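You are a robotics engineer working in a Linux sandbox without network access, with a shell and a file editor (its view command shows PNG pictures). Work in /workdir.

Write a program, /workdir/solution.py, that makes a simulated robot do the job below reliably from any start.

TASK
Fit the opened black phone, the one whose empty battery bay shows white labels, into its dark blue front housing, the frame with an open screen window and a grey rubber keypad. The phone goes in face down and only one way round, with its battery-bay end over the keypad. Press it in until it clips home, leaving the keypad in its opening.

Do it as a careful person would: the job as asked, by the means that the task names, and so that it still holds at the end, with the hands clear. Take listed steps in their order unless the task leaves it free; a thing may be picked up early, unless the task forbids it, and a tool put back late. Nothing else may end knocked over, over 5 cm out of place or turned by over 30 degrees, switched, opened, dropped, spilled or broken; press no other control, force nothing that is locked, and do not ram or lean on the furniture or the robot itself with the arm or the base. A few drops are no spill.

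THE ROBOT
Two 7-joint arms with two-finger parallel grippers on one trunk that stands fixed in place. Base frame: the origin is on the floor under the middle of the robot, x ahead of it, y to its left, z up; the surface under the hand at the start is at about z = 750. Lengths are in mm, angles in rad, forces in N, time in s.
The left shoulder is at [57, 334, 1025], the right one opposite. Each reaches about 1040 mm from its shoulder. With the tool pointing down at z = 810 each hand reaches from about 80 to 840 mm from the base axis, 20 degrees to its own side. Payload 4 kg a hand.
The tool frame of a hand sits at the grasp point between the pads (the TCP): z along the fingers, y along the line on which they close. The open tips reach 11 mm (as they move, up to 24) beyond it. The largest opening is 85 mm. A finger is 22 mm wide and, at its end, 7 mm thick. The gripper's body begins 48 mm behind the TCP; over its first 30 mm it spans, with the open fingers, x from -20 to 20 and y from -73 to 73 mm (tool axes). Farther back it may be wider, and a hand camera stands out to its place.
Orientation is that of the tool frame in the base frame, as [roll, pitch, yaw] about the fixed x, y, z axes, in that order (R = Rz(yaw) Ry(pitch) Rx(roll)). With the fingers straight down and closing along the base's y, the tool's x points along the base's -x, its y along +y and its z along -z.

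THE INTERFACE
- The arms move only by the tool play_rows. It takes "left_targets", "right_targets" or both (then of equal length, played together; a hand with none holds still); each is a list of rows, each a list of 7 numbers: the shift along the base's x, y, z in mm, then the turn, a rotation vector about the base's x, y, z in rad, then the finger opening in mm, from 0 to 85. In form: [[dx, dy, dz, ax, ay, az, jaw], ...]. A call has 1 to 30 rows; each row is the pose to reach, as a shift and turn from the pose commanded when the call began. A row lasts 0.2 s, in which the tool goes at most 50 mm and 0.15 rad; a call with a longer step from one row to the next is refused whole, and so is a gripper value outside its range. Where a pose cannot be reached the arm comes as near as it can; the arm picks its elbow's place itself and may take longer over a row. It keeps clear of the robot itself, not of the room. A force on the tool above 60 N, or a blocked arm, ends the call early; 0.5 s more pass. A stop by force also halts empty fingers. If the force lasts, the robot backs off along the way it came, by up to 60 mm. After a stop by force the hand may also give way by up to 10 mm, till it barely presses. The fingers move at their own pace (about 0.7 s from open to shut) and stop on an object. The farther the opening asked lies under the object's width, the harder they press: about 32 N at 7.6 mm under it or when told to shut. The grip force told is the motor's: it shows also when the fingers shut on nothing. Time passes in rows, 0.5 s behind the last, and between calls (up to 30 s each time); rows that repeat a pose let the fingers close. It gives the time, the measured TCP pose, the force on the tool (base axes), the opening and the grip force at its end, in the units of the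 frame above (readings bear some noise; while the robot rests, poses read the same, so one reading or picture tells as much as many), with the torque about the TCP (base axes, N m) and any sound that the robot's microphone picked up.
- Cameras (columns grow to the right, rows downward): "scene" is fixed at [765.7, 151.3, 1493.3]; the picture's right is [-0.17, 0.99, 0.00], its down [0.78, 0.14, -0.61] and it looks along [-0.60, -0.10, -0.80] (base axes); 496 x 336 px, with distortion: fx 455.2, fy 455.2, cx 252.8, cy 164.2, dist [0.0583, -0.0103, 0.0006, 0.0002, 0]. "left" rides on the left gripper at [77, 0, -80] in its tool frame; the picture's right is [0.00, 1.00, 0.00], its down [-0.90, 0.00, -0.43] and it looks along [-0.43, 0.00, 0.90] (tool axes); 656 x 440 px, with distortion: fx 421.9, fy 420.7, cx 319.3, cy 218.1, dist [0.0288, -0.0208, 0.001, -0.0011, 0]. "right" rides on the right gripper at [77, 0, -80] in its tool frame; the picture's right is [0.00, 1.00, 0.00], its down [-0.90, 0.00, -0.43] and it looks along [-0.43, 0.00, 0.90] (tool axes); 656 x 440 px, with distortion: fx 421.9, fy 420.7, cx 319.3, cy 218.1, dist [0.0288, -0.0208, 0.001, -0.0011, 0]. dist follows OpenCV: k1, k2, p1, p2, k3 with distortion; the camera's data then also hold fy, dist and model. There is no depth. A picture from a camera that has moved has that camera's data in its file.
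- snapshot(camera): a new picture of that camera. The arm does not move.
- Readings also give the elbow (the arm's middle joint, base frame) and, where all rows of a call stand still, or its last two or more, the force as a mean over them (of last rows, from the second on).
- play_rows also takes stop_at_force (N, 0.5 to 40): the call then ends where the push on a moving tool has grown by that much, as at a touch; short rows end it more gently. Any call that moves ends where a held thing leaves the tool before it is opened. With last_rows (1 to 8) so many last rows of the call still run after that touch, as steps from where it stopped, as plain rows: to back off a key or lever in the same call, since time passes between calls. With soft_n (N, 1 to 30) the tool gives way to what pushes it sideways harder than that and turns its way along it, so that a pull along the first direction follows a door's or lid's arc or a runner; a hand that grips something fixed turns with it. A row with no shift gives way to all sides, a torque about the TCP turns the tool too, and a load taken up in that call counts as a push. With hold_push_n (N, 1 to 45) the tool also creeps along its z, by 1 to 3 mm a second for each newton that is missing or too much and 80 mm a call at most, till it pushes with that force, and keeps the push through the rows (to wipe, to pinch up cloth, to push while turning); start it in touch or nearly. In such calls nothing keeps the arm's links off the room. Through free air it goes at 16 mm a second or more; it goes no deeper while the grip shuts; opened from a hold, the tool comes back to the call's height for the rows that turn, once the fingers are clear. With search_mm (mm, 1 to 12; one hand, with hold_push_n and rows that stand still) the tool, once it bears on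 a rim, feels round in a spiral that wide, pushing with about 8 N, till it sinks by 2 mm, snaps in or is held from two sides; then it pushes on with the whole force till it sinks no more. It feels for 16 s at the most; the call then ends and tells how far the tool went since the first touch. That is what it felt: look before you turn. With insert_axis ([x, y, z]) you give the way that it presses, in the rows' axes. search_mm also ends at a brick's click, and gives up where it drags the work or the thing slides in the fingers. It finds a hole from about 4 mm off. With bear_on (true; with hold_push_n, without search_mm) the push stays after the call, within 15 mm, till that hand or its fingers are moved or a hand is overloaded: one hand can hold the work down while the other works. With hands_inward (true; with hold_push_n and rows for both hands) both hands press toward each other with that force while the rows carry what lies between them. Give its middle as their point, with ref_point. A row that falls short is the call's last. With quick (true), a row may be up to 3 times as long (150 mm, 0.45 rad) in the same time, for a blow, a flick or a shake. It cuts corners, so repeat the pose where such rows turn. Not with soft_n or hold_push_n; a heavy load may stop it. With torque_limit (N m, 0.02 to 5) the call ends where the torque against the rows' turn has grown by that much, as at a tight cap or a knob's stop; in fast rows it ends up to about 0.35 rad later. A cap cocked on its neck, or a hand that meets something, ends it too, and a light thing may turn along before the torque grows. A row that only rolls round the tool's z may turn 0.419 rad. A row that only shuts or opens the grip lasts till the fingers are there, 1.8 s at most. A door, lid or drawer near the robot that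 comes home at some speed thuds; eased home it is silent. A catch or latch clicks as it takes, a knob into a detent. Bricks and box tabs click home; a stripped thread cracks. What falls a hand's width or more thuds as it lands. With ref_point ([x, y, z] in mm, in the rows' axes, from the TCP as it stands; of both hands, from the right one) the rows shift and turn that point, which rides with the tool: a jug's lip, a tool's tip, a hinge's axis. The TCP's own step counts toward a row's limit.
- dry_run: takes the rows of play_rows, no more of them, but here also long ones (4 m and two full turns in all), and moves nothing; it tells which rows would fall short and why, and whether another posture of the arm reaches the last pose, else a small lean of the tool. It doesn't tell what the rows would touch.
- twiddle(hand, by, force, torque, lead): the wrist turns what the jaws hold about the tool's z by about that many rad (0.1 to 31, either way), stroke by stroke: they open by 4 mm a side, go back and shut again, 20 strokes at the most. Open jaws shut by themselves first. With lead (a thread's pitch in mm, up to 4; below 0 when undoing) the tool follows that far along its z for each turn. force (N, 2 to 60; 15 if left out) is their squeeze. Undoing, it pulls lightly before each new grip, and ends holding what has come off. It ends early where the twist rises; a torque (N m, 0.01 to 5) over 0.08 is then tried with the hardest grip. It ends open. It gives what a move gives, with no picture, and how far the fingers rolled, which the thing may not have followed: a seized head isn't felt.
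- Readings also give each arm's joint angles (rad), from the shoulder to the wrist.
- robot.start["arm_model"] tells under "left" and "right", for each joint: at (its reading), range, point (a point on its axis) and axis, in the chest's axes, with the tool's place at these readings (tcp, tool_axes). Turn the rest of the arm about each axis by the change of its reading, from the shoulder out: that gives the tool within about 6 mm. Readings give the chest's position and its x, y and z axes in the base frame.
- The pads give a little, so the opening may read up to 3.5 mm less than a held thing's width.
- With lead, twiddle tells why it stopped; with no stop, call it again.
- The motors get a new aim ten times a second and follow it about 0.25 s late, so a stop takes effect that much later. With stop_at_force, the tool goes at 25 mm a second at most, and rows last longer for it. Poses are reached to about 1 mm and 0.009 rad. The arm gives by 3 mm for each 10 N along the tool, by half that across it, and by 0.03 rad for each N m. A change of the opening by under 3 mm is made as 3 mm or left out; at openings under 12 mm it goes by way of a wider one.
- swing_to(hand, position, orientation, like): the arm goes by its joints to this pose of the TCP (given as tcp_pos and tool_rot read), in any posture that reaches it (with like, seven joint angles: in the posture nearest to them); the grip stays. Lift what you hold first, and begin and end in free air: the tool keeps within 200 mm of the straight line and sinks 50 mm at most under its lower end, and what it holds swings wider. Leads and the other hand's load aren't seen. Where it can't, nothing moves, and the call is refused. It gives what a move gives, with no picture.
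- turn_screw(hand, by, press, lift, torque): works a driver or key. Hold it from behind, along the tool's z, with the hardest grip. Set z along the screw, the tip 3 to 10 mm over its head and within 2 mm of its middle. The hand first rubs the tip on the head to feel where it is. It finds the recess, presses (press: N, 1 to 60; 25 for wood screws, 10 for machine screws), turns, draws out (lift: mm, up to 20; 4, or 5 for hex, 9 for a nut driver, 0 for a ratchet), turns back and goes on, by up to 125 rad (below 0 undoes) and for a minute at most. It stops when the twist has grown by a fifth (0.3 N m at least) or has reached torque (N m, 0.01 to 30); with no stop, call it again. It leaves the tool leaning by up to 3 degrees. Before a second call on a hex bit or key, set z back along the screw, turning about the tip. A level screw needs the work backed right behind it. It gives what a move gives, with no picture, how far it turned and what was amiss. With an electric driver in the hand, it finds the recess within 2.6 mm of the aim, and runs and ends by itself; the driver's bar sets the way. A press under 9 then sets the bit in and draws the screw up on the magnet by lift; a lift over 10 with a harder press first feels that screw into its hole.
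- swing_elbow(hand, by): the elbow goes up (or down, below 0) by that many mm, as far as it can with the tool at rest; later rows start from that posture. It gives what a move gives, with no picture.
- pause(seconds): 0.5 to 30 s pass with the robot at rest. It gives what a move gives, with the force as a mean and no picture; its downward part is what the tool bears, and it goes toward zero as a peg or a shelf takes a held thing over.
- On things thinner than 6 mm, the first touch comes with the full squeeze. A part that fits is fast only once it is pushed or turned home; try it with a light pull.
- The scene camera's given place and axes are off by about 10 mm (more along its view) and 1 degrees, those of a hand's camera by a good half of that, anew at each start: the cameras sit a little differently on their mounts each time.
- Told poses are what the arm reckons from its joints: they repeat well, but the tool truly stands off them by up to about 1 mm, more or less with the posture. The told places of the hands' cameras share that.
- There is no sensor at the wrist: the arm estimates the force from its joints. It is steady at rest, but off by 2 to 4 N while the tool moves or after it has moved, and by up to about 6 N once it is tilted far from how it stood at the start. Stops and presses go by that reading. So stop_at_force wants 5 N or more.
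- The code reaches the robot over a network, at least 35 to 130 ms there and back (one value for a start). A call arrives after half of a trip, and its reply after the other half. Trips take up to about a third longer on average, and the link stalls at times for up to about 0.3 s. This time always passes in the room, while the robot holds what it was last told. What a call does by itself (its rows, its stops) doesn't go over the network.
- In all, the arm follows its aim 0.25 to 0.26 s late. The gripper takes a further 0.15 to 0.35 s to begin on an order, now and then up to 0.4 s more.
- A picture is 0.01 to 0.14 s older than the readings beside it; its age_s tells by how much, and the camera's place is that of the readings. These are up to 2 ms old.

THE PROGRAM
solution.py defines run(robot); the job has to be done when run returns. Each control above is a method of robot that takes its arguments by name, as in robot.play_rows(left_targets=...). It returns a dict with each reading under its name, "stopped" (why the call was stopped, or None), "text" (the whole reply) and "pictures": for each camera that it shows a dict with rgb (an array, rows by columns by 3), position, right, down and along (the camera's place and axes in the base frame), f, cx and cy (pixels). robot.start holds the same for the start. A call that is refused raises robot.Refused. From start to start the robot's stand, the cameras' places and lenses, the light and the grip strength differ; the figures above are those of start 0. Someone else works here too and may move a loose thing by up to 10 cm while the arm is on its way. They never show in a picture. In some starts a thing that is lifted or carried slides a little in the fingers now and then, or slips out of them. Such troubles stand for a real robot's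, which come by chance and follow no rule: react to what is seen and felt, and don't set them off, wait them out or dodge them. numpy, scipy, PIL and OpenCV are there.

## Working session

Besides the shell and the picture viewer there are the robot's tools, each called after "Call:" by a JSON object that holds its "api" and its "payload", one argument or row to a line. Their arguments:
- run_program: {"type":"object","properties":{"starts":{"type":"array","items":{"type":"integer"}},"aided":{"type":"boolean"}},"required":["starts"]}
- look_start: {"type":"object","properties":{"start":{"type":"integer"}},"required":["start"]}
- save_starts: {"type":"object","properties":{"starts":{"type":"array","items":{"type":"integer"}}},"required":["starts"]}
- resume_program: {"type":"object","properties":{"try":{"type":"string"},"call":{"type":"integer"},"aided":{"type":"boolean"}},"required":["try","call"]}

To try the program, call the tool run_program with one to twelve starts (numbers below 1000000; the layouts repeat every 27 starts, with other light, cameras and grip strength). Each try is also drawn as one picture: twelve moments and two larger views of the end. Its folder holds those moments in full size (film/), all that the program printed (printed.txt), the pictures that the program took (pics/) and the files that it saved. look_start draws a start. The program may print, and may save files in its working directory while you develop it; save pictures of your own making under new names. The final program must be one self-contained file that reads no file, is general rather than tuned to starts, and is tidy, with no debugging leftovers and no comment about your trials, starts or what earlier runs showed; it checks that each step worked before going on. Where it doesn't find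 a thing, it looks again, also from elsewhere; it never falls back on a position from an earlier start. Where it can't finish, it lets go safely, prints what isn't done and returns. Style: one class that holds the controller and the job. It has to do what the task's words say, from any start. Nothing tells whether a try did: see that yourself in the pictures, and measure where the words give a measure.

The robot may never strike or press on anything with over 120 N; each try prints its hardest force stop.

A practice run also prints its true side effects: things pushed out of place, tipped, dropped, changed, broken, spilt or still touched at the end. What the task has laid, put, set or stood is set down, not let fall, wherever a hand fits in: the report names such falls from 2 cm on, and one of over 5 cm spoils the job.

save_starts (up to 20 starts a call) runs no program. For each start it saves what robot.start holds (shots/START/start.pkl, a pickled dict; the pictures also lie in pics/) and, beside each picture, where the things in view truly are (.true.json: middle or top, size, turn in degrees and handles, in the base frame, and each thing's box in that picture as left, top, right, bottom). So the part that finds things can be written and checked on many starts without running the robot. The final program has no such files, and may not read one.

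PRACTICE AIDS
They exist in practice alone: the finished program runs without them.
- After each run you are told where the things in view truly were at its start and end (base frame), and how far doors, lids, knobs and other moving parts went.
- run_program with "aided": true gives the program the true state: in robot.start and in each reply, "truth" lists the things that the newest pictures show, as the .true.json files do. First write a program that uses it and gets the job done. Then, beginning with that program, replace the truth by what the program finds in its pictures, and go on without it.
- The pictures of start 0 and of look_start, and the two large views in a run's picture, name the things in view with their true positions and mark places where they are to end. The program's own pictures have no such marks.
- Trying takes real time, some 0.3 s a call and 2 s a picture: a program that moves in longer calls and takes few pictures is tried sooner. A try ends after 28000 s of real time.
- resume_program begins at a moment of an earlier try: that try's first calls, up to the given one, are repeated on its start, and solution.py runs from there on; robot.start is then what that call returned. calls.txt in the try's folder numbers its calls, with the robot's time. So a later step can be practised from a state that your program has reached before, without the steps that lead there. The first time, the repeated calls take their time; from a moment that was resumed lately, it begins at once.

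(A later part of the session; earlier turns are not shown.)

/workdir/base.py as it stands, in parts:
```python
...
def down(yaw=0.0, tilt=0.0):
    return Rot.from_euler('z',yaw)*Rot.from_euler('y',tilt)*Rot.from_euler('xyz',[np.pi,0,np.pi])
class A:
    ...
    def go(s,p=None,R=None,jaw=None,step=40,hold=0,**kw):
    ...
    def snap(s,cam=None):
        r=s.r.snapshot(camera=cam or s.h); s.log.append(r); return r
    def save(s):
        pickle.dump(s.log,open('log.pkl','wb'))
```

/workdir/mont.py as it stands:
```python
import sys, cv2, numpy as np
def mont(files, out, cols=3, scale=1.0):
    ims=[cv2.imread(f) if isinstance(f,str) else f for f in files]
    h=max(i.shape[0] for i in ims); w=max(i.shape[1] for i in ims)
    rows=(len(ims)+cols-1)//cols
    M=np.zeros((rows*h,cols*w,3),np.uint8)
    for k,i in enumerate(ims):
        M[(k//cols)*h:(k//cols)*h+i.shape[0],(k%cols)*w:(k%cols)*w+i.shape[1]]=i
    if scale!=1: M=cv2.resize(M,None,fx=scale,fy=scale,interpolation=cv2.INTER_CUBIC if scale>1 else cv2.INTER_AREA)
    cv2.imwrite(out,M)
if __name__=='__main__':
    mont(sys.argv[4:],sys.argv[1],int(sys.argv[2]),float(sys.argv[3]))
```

```bash
cd /workdir; ls -R runs/004_start0; cat runs/004_start0/calls.txt; head -40 runs/004_start0/printed.txt
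```

```text
runs/004_start0:
calls.txt
film
film.png
log.pkl
pics
printed.txt
solution.py

runs/004_start0/film:
00_0s.png
01_0s.png
02_6s.png
03_6s.png
04_14s.png
05_14s.png
06_19s.png
07_19s.png
08_26s.png
09_26s.png
10_26s.png
11_26s.png

runs/004_start0/pics:
000_left.json
000_left.png
000_right.json
000_right.png
000_scene.json
000_scene.png
002_right.json
002_right.png
004_right.json
004_right.png
006_right.json
006_right.png
009_right.json
009_right.png
012_right.json
012_right.png
016_right.json
016_right.png
018_right.json
018_right.png
020_right.json
020_right.png
024_right.json
024_right.png
1 1.9 s play_rows
2 2.0 s snapshot
3 3.1 s play_rows
4 3.2 s snapshot
5 4.1 s play_rows
6 4.2 s snapshot
7 5.7 s play_rows
8 5.7 s snapshot
9 7.2 s play_rows
10 10.4 s play_rows
11 10.4 s snapshot
12 13.6 s play_rows
13 15.0 s play_rows
14 15.0 s snapshot
15 16.0 s play_rows
16 16.0 s snapshot
17 17.6 s play_rows
18 17.7 s snapshot
19 19.4 s play_rows
20 22.7 s play_rows
21 22.7 s snapshot
22 25.9 s play_rows
go [360.  40. 950.] -> [359.4, 40.3, 949.6] [-3.14, 0.002, -3.142] F [0.1, 0.5, 2.1] T [-0.03, 0.13, 0.19] w 85.0 0.0 None []
time: 1.9
left_tcp_pos: [516.7, 308.3, 970.3]
left_tool_rot: [3.14, -0.002, -3.14]
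left_contact_force: [0.6, -0.1, -0.7]
left_wrist_torque: [0.03, 0.1, 0.0]
left_grip_width: 85.0
left_grip_force: 0.1
left_joint angles: [-0.625, 0.716, -1.197, 1.55, 0.677, 1.347, 2.496]
left_elbow: [275.0, 497.0, 1346.0]
right_tcp_pos: [359.4, 40.3, 949.6]
right_tool_rot: [-3.14, 0.002, -3.142]
right_contact_force: [0.1, 0.5, 2.1]
right_wrist_torque: [-0.03, 0.13, 0.19]
right_grip_width: 85.0
right_grip_force: 0.0
right_joint angles: [0.534, 0.548, -0.562, 1.534, 0.312, 1.15, 1.983]
right_elbow: [248.9, -225.0, 1385.9]
right joints allow a turn about the tool's z of: [6.283, -1.745]
chest position: [-0.3, -0.0, 1025.0]
chest axes: [[1.0, 0.0, 0.0], [0.0, 1.0, 0.0], [0.0, 0.0, 1.0]]
dict_keys(['stopped', 'text', 'time', 'left_tcp_pos', 'left_tool_rot', 'left_contact_force', 'left_wrist_torque', 'left_grip_width', 'left_grip_force', 'left_joint angles', 'left_elbow', 'right_tcp_pos', 'right_tool_rot', 'right_contact_force', 'right_wrist_torque', 'right_grip_width', 'right_grip_force', 'right_joint angles', 'right_elbow', "right joints allow a turn about the tool's z of", 'chest position', 'chest axes', 'truth', 'pictures'])
taken
dict_keys(['stopped', 'text', 'taken', 'truth', 'pictures'])
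go [400.   0. 850.] -> [399.7, 0.2, 849.8] [3.142, -0.002, -3.142] F [-0.5, 0.5, 0.3] T [-0.21, -0.08, 0.13] w 85.0 0.0 None []
go [410.   0. 800.] -> [410.0, 0.3, 799.5] [3.142, 0.0, -3.142] F [-0.4, 0.5, 2.6] T [0.08, 0.05, 0.08] w 85.0 0.1 None []
go [445.   0. 810.] -> [444.6, -0.6, 810.4] [3.14, -0.445, -3.14] F [2.0, 2.2, -0.4] T [-0.36, 0.33, 0.2] w 85.0 0.1 None []
go [410.   0. 850.] -> [410.0, 0.0, 850.0] [3.136, 0.002, 3.14] F [-0.4, 0.9, -0.5] T [-0.07, 0.08, 0.15] w 85.0 0.2 None []
go [410.   0. 800.] -> [410.0, -0.5, 799.9] [-3.14, 0.002, -1.569] F [-1.0, 0.4, 1.7] T [0.0, -0.06, 0.15] w 85.0 0.0 None []
go [410.   0. 850.] -> [409.5, 0.6, 849.6] [3.14, 0.004, 3.138] F [-1.0, 0.6, 0.9] T [0.16, -0.04, 0.05] w 85.0 0.0 None []
go [400. 140. 850.] -> [399.4, 140.2, 849.5] [-3.138, 0.002, 3.14] F [-0.7, 0.6, 0.6] T [0.01, 0.07, 0.02] w 85.0 0.0 None []
go [410. 140. 800.] -> [409.8, 140.3, 799.7] [3.141, 0.002, 3.14] F [-2.0, 1.6, 0.4] T [-0.12, -0.13, 0.0] w 85.0 0.1 None []
go [445. 140. 810.] -> [444.3, 140.5, 809.6] [-3.14, -0.447, -3.14] F [-2.5, 2.1, 1.6] T [-0.35, -0.15, 0.42] w 85.0 0.1 None []
go [410. 140. 850.] -> [410.2, 139.5, 850.2] [3.14, 0.0, 3.138] F [0.4, 1.5, 1.9] T [-0.23, 0.06, 0.08] w 85.0 0.1 None []
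go [410. 140. 800.] -> [409.6, 140.3, 800.0] [-3.14, 0.004, -1.569] F [-1.2, 1.0, 0.4] T [0.06, -0.04, -0.03] w 85.0 0.1 None []
go [410. 140. 850.] -> [410.1, 140.1, 849.1] [-3.14, 0.0, -3.141] F [1.6, 1.1, 0.8] T [-0.05, 0.13, 0.13] w 85.0 0.1 None []
```

View /workdir/runs/004_start0/film.png

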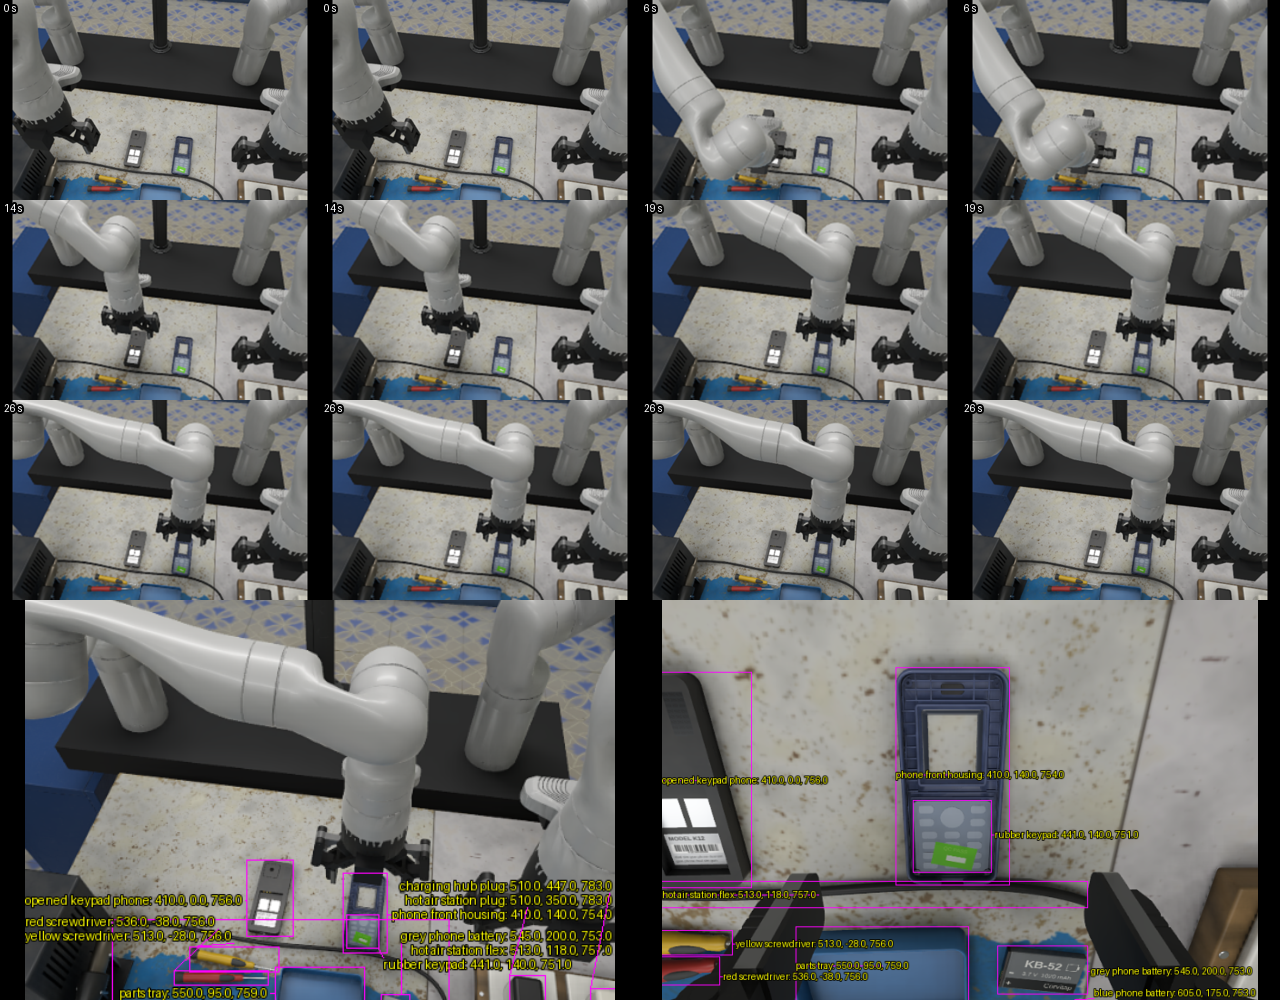

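```bash
cd /workdir; python3 mont.py tmp/m.png 3 1 runs/004_start0/pics/{002,004,006,009,012,016,018,020,024}_right.png
```

```text
(no output)
```

View /workdir/tmp/m.png

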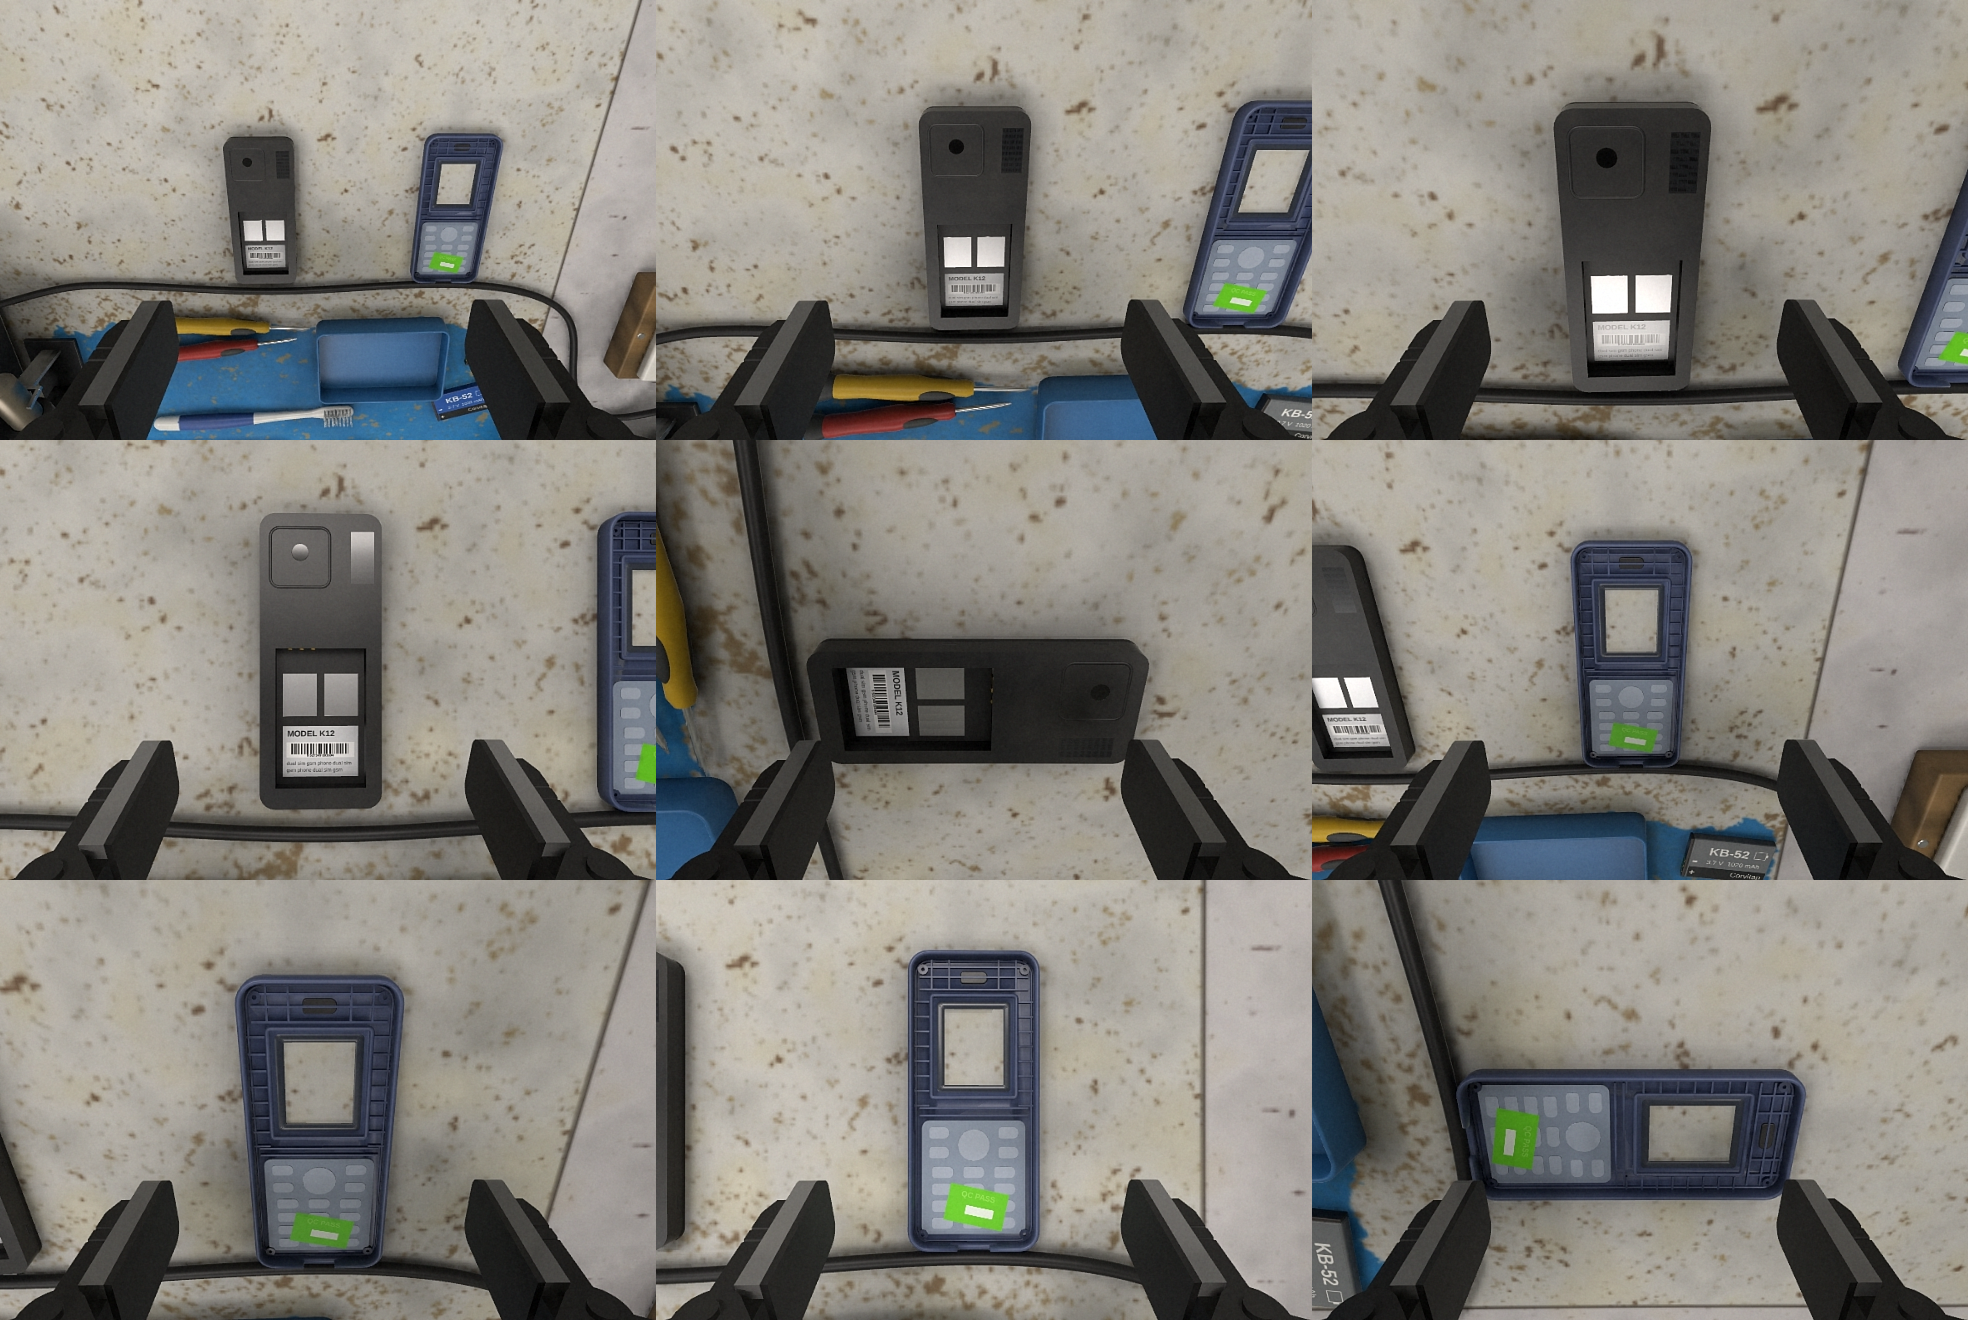

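```bash
cd /workdir; python3 -c "
import cv2
from mont import mont
P='runs/004_start0/pics/%s_right.png'
a=[cv2.imread(P%k)[60:400,220:420] for k in ['006','009','018','020']]
mont(a,'tmp/m.png',4,2.5)
a=[cv2.imread(P%k)[170:340,130:510] for k in ['012','024']]
mont(a,'tmp/m2.png',1,3.5)
"
```

```text
(no output)
```

View /workdir/tmp/m.png

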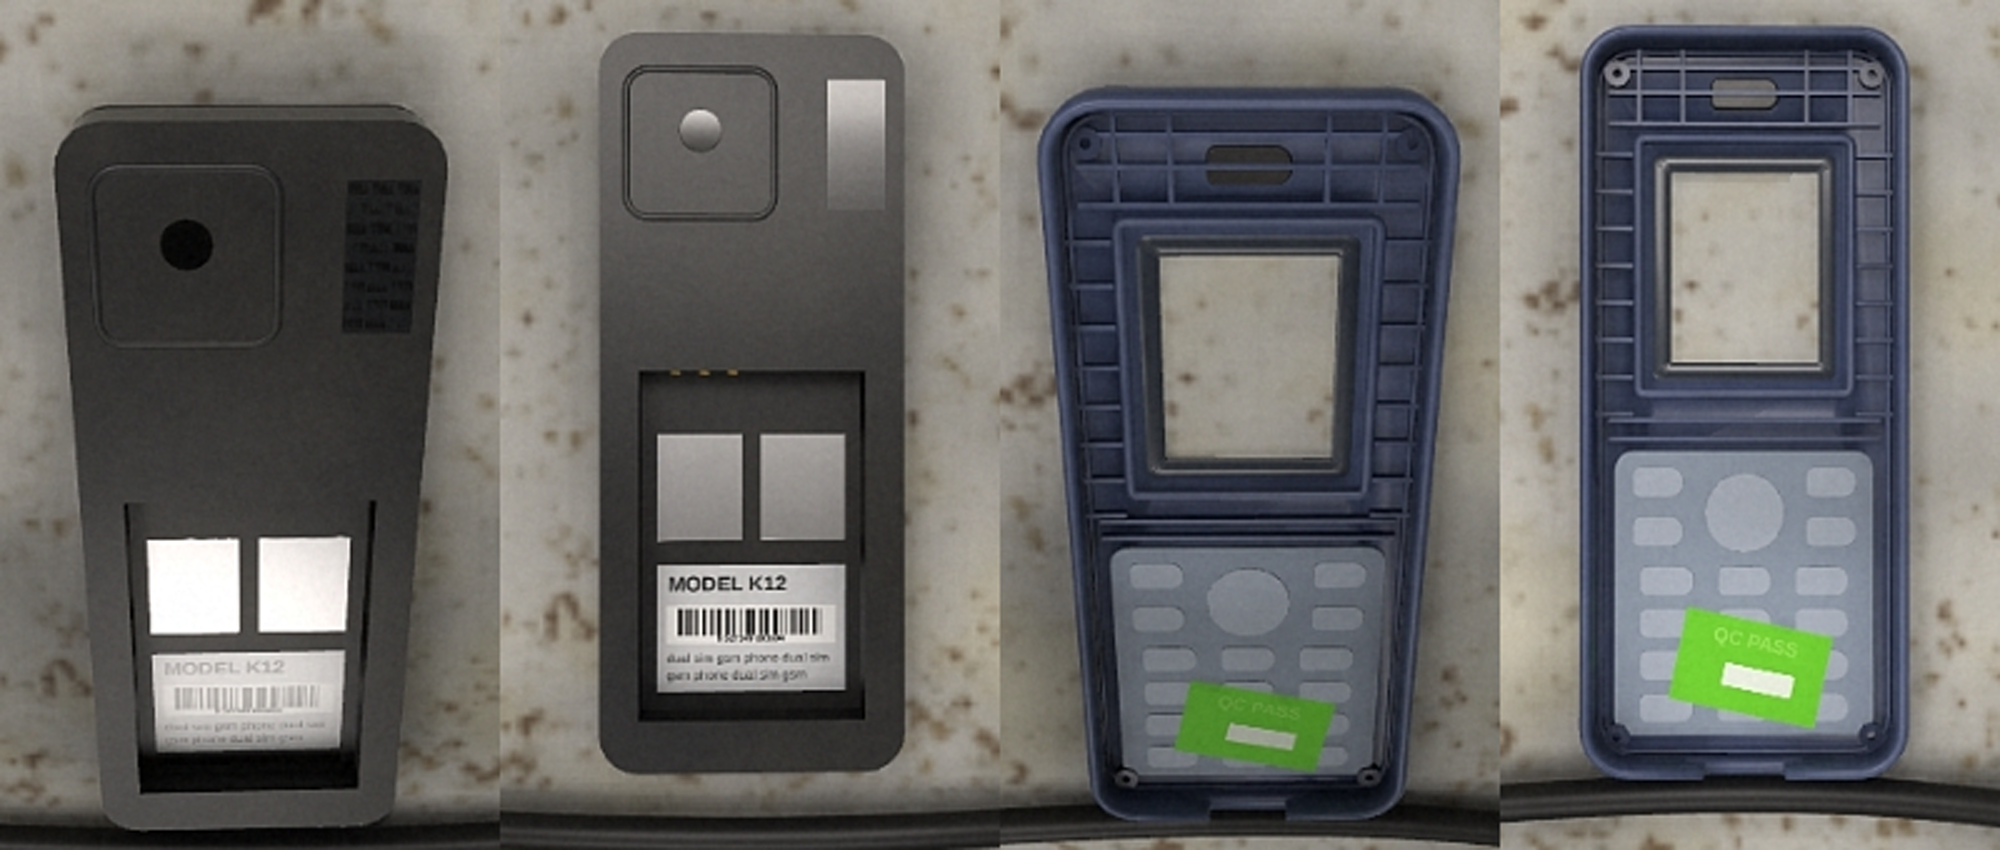

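View /workdir/tmp/m2.png

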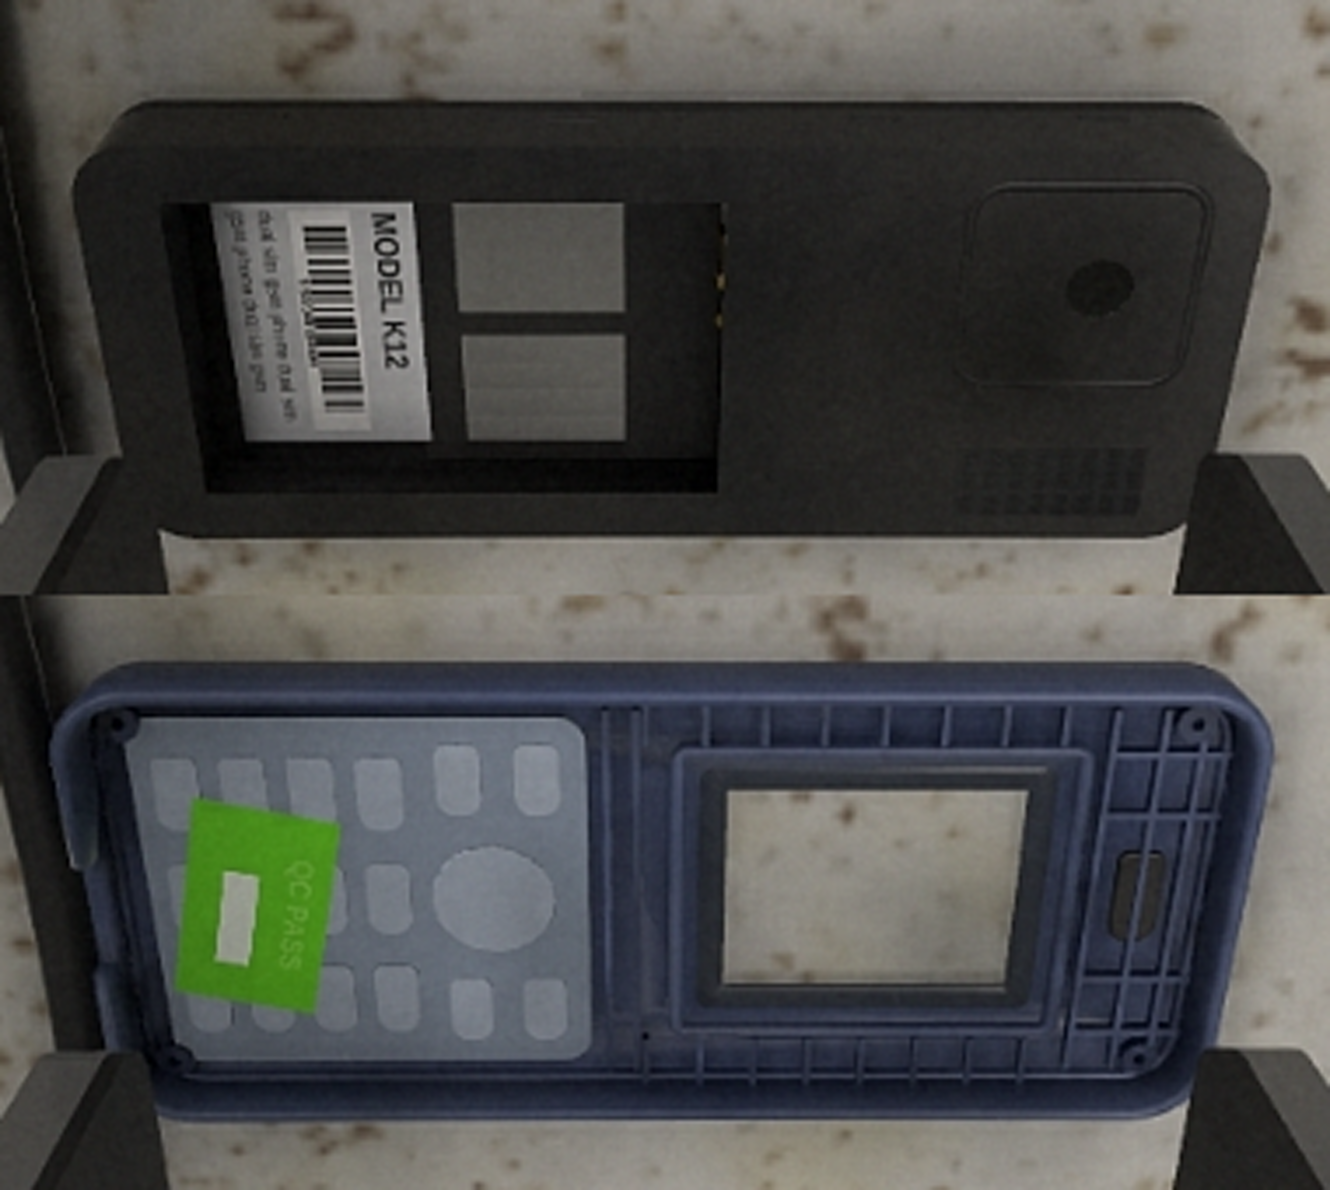

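```bash
cd /workdir; cat >> base.py <<'E'
def truth(r):
    t=r.get('truth') or []
    if isinstance(t,dict): t=t.get('things',t)
    for th in t:
        if th['name'] in('phone front housing','rubber keypad','opened keypad phone'): print('    ',th['name'],th['centre'],th['yaw'],th['tilt'],th['foot_top_z'])
def extra(L):
    for l in L['text'].split('\n'):
        if not l.startswith(('left','right','chest','time')): print('   >>',l)
E
cat base.py > solution.py; cat >> solution.py <<'E'
def run(robot):
    a=A(robot,'right')
    a.go([380,40,900],down())
    for jaw in (85,65,47,0):
        a.go([400,70 if jaw<60 else 0,790] if jaw<60 else [310,0,790],jaw=jaw,hold=4)
        p0=a.p.copy()
        L=a.go(p0-[0,0,35],step=2,stop_at_force=6); extra(L)
        L=robot.pause(seconds=0.5); print(L['right_tcp_pos'],L['right_contact_force'])
        L=robot.play_rows(right_targets=[[0,0,20,0,0,0,jaw]]); print('after +20',L['right_tcp_pos'])
        a.p=np.array(L['right_tcp_pos']); a.go([a.p[0],a.p[1],800])
    a.go([410,0,810],jaw=62,hold=3); truth(a.snap())
    a.go([410,0,778.0],step=10); truth(a.snap())
    a.go(jaw=30,hold=5); truth(a.snap())
    a.go([410,0,810],step=10); truth(a.snap())
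    a.go([410,140,810],step=20); truth(a.snap())
    a.go([410,140,789],step=10); truth(a.snap())
    for k in range(12):
        L=a.go(a.p-[0,0,1],hold=2); extra(L)
        if L['right_contact_force'][2]>30 or L['stopped']: break
    truth(a.snap())
    a.go(a.p+[0,0,2],jaw=62,hold=5); truth(a.snap())
    a.go([410,140,810]); truth(a.snap())
    a.go([410,140,810],down(np.pi/2)); truth(a.snap())
    a.save()
E
```

```text
(no output)
```

Call:
{"api": "run_program", "payload": {
  "starts": [0],
  "aided": true
}}

```text
start 0: the program ran to its end; ended at 63 s after 52 calls; force stops 0; side effects: none; picture: runs/005_start0/film.png
truly, at the start (base frame, mm): phone front housing middle [410.0, 140.0, 754.0], turned 90.0 degrees; hot air station plug middle [510.0, 350.0, 783.0], turned 90.0 degrees; charging hub plug middle [510.0, 447.0, 783.0], turned 90.0 degrees; hot air handpiece middle [584.0, -188.0, 795.0], turned -180.0 degrees; red screwdriver middle [536.0, -38.0, 756.0], turned 98.0 degrees; yellow screwdriver middle [513.0, -28.0, 756.0], turned 87.0 degrees; grey phone battery middle [545.0, 200.0, 753.0], turned 172.0 degrees; hot air station middle [545.0, -266.0, 817.0], turned -90.0 degrees; hot air heat knob middle [469.0, -252.0, 808.0], turned to -0.0 degrees (shut -120.0, open 120.0); board brush middle [625.0, -20.0, 758.0], turned 94.0 degrees; hot air cradle middle [593.0, -188.0, 780.0], turned 90.0 degrees; cream socket adaptor middle [739.0, 233.0, 841.0], turned 80.0 degrees; blue phone battery middle [605.0, 175.0, 753.0], turned -160.0 degrees; steel power unit middle [730.0, 311.0, 786.0], turned 107.0 degrees; hot air switch middle [474.0, -295.0, 807.0], turned to 12.0 degrees (shut 12.0, open -12.0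); hot air station flex middle [513.0, 118.0, 757.0]
truly, at the end (base frame, mm): phone front housing middle [410.0, 141.0, 754.0], turned 90.0 degrees; rubber keypad middle [441.0, 141.0, 751.0], turned 90.0 degrees; hot air station flex middle [513.0, 118.0, 757.0]; opened keypad phone middle [409.0, 5.0, 756.0], turned 91.0 degrees; parts tray middle [550.0, 95.0, 759.0], turned 92.0 degrees; grey phone battery middle [545.0, 200.0, 753.0], turned 172.0 degrees; hot air station plug middle [510.0, 350.0, 783.0], turned 90.0 degrees; blue phone battery middle [605.0, 175.0, 753.0], turned -160.0 degrees; yellow screwdriver middle [513.0, -28.0, 756.0], turned 87.0 degrees; charging hub plug middle [510.0, 447.0, 783.0], turned 90.0 degrees; red screwdriver middle [536.0, -38.0, 756.0], turned 98.0 degrees; cream socket adaptor middle [739.0, 233.0, 841.0], turned 80.0 degrees; steel power unit middle [730.0, 311.0, 786.0], turned 107.0 degrees; board brush middle [625.0, -20.0, 758.0], turned 94.0 degrees; black phone charger middle [510.0, 544.0, 792.0], turned 90.0 degrees; green flux lid middle [698.0, 78.0, 771.0], turned -100.0 degrees
truly, parts that move: hot air heat knob turns from -120 (shut) to 120 (open) degrees: -0 at the start, -0 to -0 on the way, -0 at the end; hot air switch turns from 12 (shut) to -12 (open) degrees: 12 at the start, 12 to 12 on the way, 12 at the end
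 1.6] T [-0.06, -0.26, 0.24] w 29.6 0.1 None []
go [410. 140. 786.] -> [410.2, 140.2, 785.9] [-3.14, -0.002, 3.14] F [-2.0, 1.8, 1.6] T [-0.09, -0.34, 0.3] w 29.6 0.1 None []
go [410. 140. 785.] -> [410.1, 139.7, 784.9] [-3.14, -0.002, 3.14] F [-2.4, 1.9, 1.5] T [-0.15, -0.41, 0.33] w 29.6 0.0 None []
go [410. 140. 784.] -> [410.2, 139.9, 783.7] [-3.14, -0.002, 3.14] F [-1.8, 1.8, 0.9] T [-0.11, -0.29, 0.31] w 29.6 0.2 None []
go [410. 140. 783.] -> [410.1, 140.0, 782.9] [-3.14, -0.002, 3.14] F [-1.5, 1.7, 1.5] T [-0.07, -0.23, 0.31] w 29.6 0.0 None []
go [410. 140. 782.] -> [410.0, 139.9, 781.9] [-3.14, -0.002, 3.14] F [-1.0, 1.4, 1.8] T [-0.02, -0.12, 0.27] w 29.6 0.0 None []
go [410. 140. 781.] -> [409.9, 139.8, 780.8] [-3.14, -0.002, 3.14] F [-1.1, 1.5, 1.0] T [-0.02, -0.17, 0.28] w 29.6 0.0 None []
go [410. 140. 780.] -> [411.1, 139.9, 779.8] [-3.14, -0.002, 3.14] F [-1.3, 2.2, 1.1] T [-0.2, -0.17, 0.32] w 29.6 0.1 None []
go [410. 140. 779.] -> [410.8, 139.9, 778.8] [-3.14, -0.002, 3.14] F [-0.7, 1.7, 1.3] T [-0.16, -0.09, 0.29] w 29.6 0.0 None []
go [410. 140. 778.] -> [410.9, 140.1, 777.6] [-3.14, -0.002, 3.14] F [-0.8, 1.9, 1.7] T [-0.21, -0.08, 0.3] w 29.6 0.1 None []
go [410. 140. 777.] -> [410.9, 139.8, 776.7] [-3.14, -0.002, 3.14] F [-0.8, 1.4, 2.0] T [-0.22, -0.09, 0.28] w 29.6 0.0 None []
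     phone front housing [410.0, 140.0, 754.0] 90.0 0 [750.0, 757.0]
     rubber keypad [441.0, 140.0, 751.0] 90.0 0 [750.0, 753.0]
     opened keypad phone [409.0, 5.0, 756.0] 91.0 1 [750.0, 761.0]
go [410. 140. 779.] -> [410.9, 139.9, 778.8] [-3.14, 0.0, 3.14] F [-1.3, 1.5, 3.3] T [-0.2, -0.19, 0.23] w 61.6 0.0 None []
     phone front housing [410.0, 141.0, 754.0] 90.0 0 [750.0, 757.0]
     rubber keypad [441.0, 141.0, 751.0] 90.0 0 [750.0, 753.0]
     opened keypad phone [409.0, 5.0, 756.0] 91.0 1 [750.0, 761.0]
go [410. 140. 810.] -> [410.4, 139.6, 809.7] [-3.141, 0.0, 3.14] F [-0.3, 0.3, 0.8] T [-0.02, -0.15, 0.27] w 61.6 0.1 None []
     phone front housing [410.0, 141.0, 754.0] 90.0 0 [750.0, 757.0]
     rubber keypad [441.0, 141.0, 751.0] 90.0 0 [750.0, 753.0]
     opened keypad phone [409.0, 5.0, 756.0] 91.0 1 [750.0, 761.0]
go [410. 140. 810.] -> [411.2, 139.9, 810.4] [3.136, 0.002, -1.573] F [-1.6, 2.1, 2.2] T [-0.35, -0.06, 0.27] w 61.6 0.0 None []
     phone front housing [410.0, 141.0, 754.0] 90.0 0 [750.0, 757.0]
     rubber keypad [441.0, 141.0, 751.0] 90.0 0 [750.0, 753.0]
     opened keypad phone [409.0, 5.0, 756.0] 91.0 1 [750.0, 761.0]
```

```bash
cd /workdir; head -70 runs/005_start0/printed.txt; ls runs/005_start0/pics/*right.png;  python3 mont.py tmp/m.png 3 1 $(ls runs/005_start0/pics/*right.png | sed -n 2,7p)
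```

```text
go [380.  40. 900.] -> [379.5, 40.2, 900.0] [-3.14, 0.002, -3.142] F [-0.1, 0.7, 2.4] T [-0.02, 0.08, 0.13] w 85.0 0.0 None []
go [310.   0. 790.] -> [309.9, 0.2, 790.3] [3.142, 0.002, -3.142] F [-0.7, 0.8, 1.9] T [-0.28, 0.03, 0.09] w 85.0 0.0 None []
go [310.   0. 755.] -> [309.7, 0.1, 760.6] [3.142, 0.0, -3.142] F [-1.3, 0.3, 2.1] T [-0.15, -0.08, 0.13] w 85.0 0.2 stopped in row 18 (right hand): the force on the tool changed by as much as was asked; the commanded pose now lies on the row's line, as far along as the tool got []
   >> stopped in row 18 (right hand): the force on the tool changed by as much as was asked; the commanded pose now lies on the row's line, as far along as the tool got
[309.9, 0.1, 760.7] [-1.1, 0.5, 1.8]
after +20 [310.1, -0.2, 781.6]
go [ 3.101e+02 -2.000e-01  8.000e+02] -> [310.4, 0.2, 798.9] [3.142, 0.002, -3.142] F [-0.7, 1.6, 0.4] T [-0.09, 0.19, 0.14] w 85.0 0.0 None []
go [310.   0. 790.] -> [310.0, -0.1, 789.1] [3.142, 0.002, -3.142] F [-0.6, 0.3, 1.4] T [0.14, 0.04, 0.31] w 65.1 0.0 None []
go [310.   0. 755.] -> [309.7, 0.9, 767.5] [3.142, 0.0, -3.142] F [-0.7, 1.7, 3.6] T [-0.16, 0.18, 0.2] w 65.1 0.1 stopped in row 13 (right hand): the force on the tool changed by as much as was asked; the commanded pose now lies on the row's line, as far along as the tool got []
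   >> stopped in row 13 (right hand): the force on the tool changed by as much as was asked; the commanded pose now lies on the row's line, as far along as the tool got
[309.8, 0.9, 767.5] [-0.5, 1.8, 3.0]
after +20 [309.7, 0.1, 787.5]
go [3.097e+02 1.000e-01 8.000e+02] -> [310.3, 0.1, 800.1] [3.142, 0.002, -3.14] F [-2.1, 1.4, -1.0] T [-0.14, -0.03, 0.12] w 65.1 0.0 None []
go [400.  70. 790.] -> [400.0, 70.1, 789.9] [3.142, 0.002, -3.142] F [-0.7, 0.6, 2.7] T [-0.13, -0.18, 0.07] w 47.2 0.0 None []
go [400.  70. 755.] -> [400.2, 70.4, 771.7] [3.142, 0.002, -3.142] F [-0.9, 0.2, 3.6] T [0.1, -0.02, 0.17] w 47.2 0.0 stopped in row 13 (right hand): the force on the tool changed by as much as was asked; the commanded pose now lies on the row's line, as far along as the tool got []
   >> stopped in row 13 (right hand): the force on the tool changed by as much as was asked; the commanded pose now lies on the row's line, as far along as the tool got
[400.2, 70.4, 771.7] [-0.9, 0.3, 3.2]
after +20 [399.4, 69.5, 791.5]
go [399.4  69.5 800. ] -> [400.7, 69.5, 800.4] [3.142, 0.002, -3.142] F [-0.9, 0.6, 0.2] T [-0.01, -0.06, -0.06] w 47.2 0.1 None []
go [400.  70. 790.] -> [400.7, 70.5, 789.8] [3.142, 0.002, -3.142] F [-0.8, 1.1, 1.6] T [-0.19, 0.07, 0.15] w 0.0 24.3 None []
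go [400.  70. 755.] -> [401.1, 70.5, 773.8] [3.142, 0.002, -3.142] F [-0.7, 0.8, 3.8] T [-0.1, 0.16, 0.11] w 0.0 24.0 stopped in row 11 (right hand): the force on the tool changed by as much as was asked; the commanded pose now lies on the row's line, as far along as the tool got []
   >> stopped in row 11 (right hand): the force on the tool changed by as much as was asked; the commanded pose now lies on the row's line, as far along as the tool got
[401.2, 70.6, 773.9] [-0.4, 1.1, 3.0]
after +20 [400.4, 70.9, 794.2]
go [400.4  70.9 800. ] -> [400.6, 70.7, 800.0] [3.14, 0.003, -3.141] F [-0.9, 2.0, 0.1] T [-0.08, -0.08, 0.08] w 0.0 24.6 None []
go [410.   0. 810.] -> [410.3, -0.2, 809.4] [-3.14, -0.003, 3.14] F [-1.5, 2.9, 0.3] T [-0.36, -0.19, 0.16] w 61.6 0.0 None []
     phone front housing [410.0, 140.0, 754.0] 90.0 0 [750.0, 757.0]
     opened keypad phone [410.0, 0.0, 756.0] 90.0 1 [750.0, 761.0]
     rubber keypad [441.0, 140.0, 751.0] 90.0 0 [750.0, 753.0]
go [410.   0. 778.] -> [409.9, -0.2, 777.5] [-3.14, -0.003, 3.14] F [-1.2, 1.1, 0.9] T [0.02, -0.12, 0.15] w 61.6 0.2 None []
     phone front housing [410.0, 140.0, 754.0] 90.0 0 [750.0, 757.0]
     opened keypad phone [410.0, 0.0, 756.0] 90.0 1 [750.0, 761.0]
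     rubber keypad [441.0, 140.0, 751.0] 90.0 0 [750.0, 753.0]
go [410.   0. 778.] -> [409.9, -0.3, 777.5] [-3.14, 0.005, 3.14] F [-1.2, 1.0, 0.6] T [0.07, -0.14, 0.16] w 46.4 31.6 None []
     phone front housing [410.0, 140.0, 754.0] 90.0 0 [750.0, 757.0]
     opened keypad phone [410.0, 0.0, 756.0] 90.0 1 [750.0, 761.0]
     rubber keypad [441.0, 140.0, 751.0] 90.0 0 [750.0, 753.0]
go [410.   0. 810.] -> [410.4, -0.2, 810.3] [-3.141, -0.002, 3.14] F [-1.3, 0.4, 1.0] T [0.09, -0.06, 0.13] w 29.6 0.0 stopped in row 4 (right hand): the held thing left the tool; the commanded pose is now the measured one []
     phone front housing [410.0, 140.0, 754.0] 90.0 0 [750.0, 757.0]
     opened keypad phone [409.0, 5.0, 756.0] 91.0 1 [750.0, 761.0]
     rubber keypad [441.0, 140.0, 751.0] 90.0 0 [750.0, 753.0]
go [410. 140. 810.] -> [410.0, 139.9, 809.5] [-3.138, -0.002, 3.14] F [0.6, 0.8, 1.2] T [-0.05, 0.18, 0.09] w 29.6 0.1 None []
     phone front housing [410.0, 140.0, 754.0] 90.0 0 [750.0, 757.0]
     rubber keypad [441.0, 140.0, 751.0] 90.0 0 [750.0, 753.0]
     opened keypad phone [409.0, 5.0, 756.0] 91.0 1 [750.0, 761.0]
go [410. 140. 789.] -> [409.9, 139.9, 788.3] [-3.14, -0.002, -3.142] F [-1.2, 1.7, 2.1] T [-0.16, -0.18, 0.24] w 29.6 0.0 None []
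     phone front housing [410.0, 140.0, 754.0] 90.0 0 [750.0, 757.0]
     rubber keypad [441.0, 140.0, 751.0] 90.0 0 [750.0, 753.0]
     opened keypad phone [409.0, 5.0, 756.0] 91.0 1 [750.0, 761.0]
go [410. 140. 788.] -> [410.2, 140.0, 788.1] [-3.14, -0.002, 3.14] F [-1.1, 1.4, 1.4] T [-0.08, -0.1, 0.23] w 29.6 0.1 None []
go [410. 140. 787.] -> [410.0, 139.9, 787.0] [-3.14, -0.002, 3.14] F [-1.7, 1.4, 1.6] T [-0.06, -0.26, 0.24] w 29.6 0.1 None []
go [410. 140. 786.] -> [410.2, 140.2, 785.9] [-3.14, -0.002, 3.14] F [-2.0, 1.8, 1.6] T [-0.09, -0.34, 0.3] w 29.6 0.1 None []
go [410. 140. 785.] -> [410.1, 139.7, 784.9] [-3.14, -0.002, 3.14] F [-2.4, 1.9, 1.5] T [-0.15, -0.41, 0.33] w 29.6 0.0 None []
go [410. 140. 784.] -> [410.2, 139.9, 783.7] [-3.14, -0.002, 3.14] F [-1.8, 1.8, 0.9] T [-0.11, -0.29, 0.31] w 29.6 0.2 None []
go [410. 140. 783.] -> [410.1, 140.0, 782.9] [-3.14, -0.002, 3.14] F [-1.5, 1.7, 1.5] T [-0.07, -0.23, 0.31] w 29.6 0.0 None []
go [410. 140. 782.] -> [410.0, 139.9, 781.9] [-3.14, -0.002, 3.14] F [-1.0, 1.4, 1.8] T [-0.02, -0.12, 0.27] w 29.6 0.0 None []
go [410. 140. 781.] -> [409.9, 139.8, 780.8] [-3.14, -0.002, 3.14] F [-1.1, 1.5, 1.0] T [-0.02, -0.17, 0.28] w 29.6 0.0 None []
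go [410. 140. 780.] -> [411.1, 139.9, 779.8] [-3.14, -0.002, 3.14] F [-1.3, 2.2, 1.1] T [-0.2, -0.17, 0.32] w 29.6 0.1 None []
go [410. 140. 779.] -> [410.8, 139.9, 778.8] [-3.14, -0.002, 3.14] F [-0.7, 1.7, 1.3] T [-0.16, -0.09, 0.29] w 29.6 0.0 None []
go [410. 140. 778.] -> [410.9, 140.1, 777.6] [-3.14, -0.002, 3.14] F [-0.8, 1.9, 1.7] T [-0.21, -0.08, 0.3] w 29.6 0.1 None []
go [410. 140. 777.] -> [410.9, 139.8, 776.7] [-3.14, -0.002, 3.14] F [-0.8, 1.4, 2.0] T [-0.22, -0.09, 0.28] w 29.6 0.0 None []
     phone front housing [410.0, 140.0, 754.0] 90.0 0 [750.0, 757.0]
     rubber keypad [441.0, 140.0, 751.0] 90.0 0 [750.0, 753.0]
     opened keypad phone [409.0, 5.0, 756.0] 91.0 1 [750.0, 761.0]
go [410. 140. 779.] -> [410.9, 139.9, 778.8] [-3.14, 0.0, 3.14] F [-1.3, 1.5, 3.3] T [-0.2, -0.19, 0.23] w 61.6 0.0 None []
     phone front housing [410.0, 141.0, 754.0] 90.0 0 [750.0, 757.0]
     rubber keypad [441.0, 141.0, 751.0] 90.0 0 [750.0, 753.0]
     opened keypad phone [409.0, 5.0, 756.0] 91.0 1 [750.0, 761.0]
go [410. 140. 810.] -> [410.4, 139.6, 809.7] [-3.141, 0.0, 3.14] F [-0.3, 0.3, 0.8] T [-0.02, -0.15, 0.27] w 61.6 0.1 None []
     phone front housing [410.0, 141.0, 754.0] 90.0 0 [750.0, 757.0]
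runs/005_start0/pics/000_right.png
runs/005_start0/pics/027_right.png
runs/005_start0/pics/030_right.png
runs/005_start0/pics/032_right.png
runs/005_start0/pics/034_right.png
runs/005_start0/pics/037_right.png
runs/005_start0/pics/039_right.png
runs/005_start0/pics/054_right.png
runs/005_start0/pics/057_right.png
runs/005_start0/pics/059_right.png
runs/005_start0/pics/061_right.png
```

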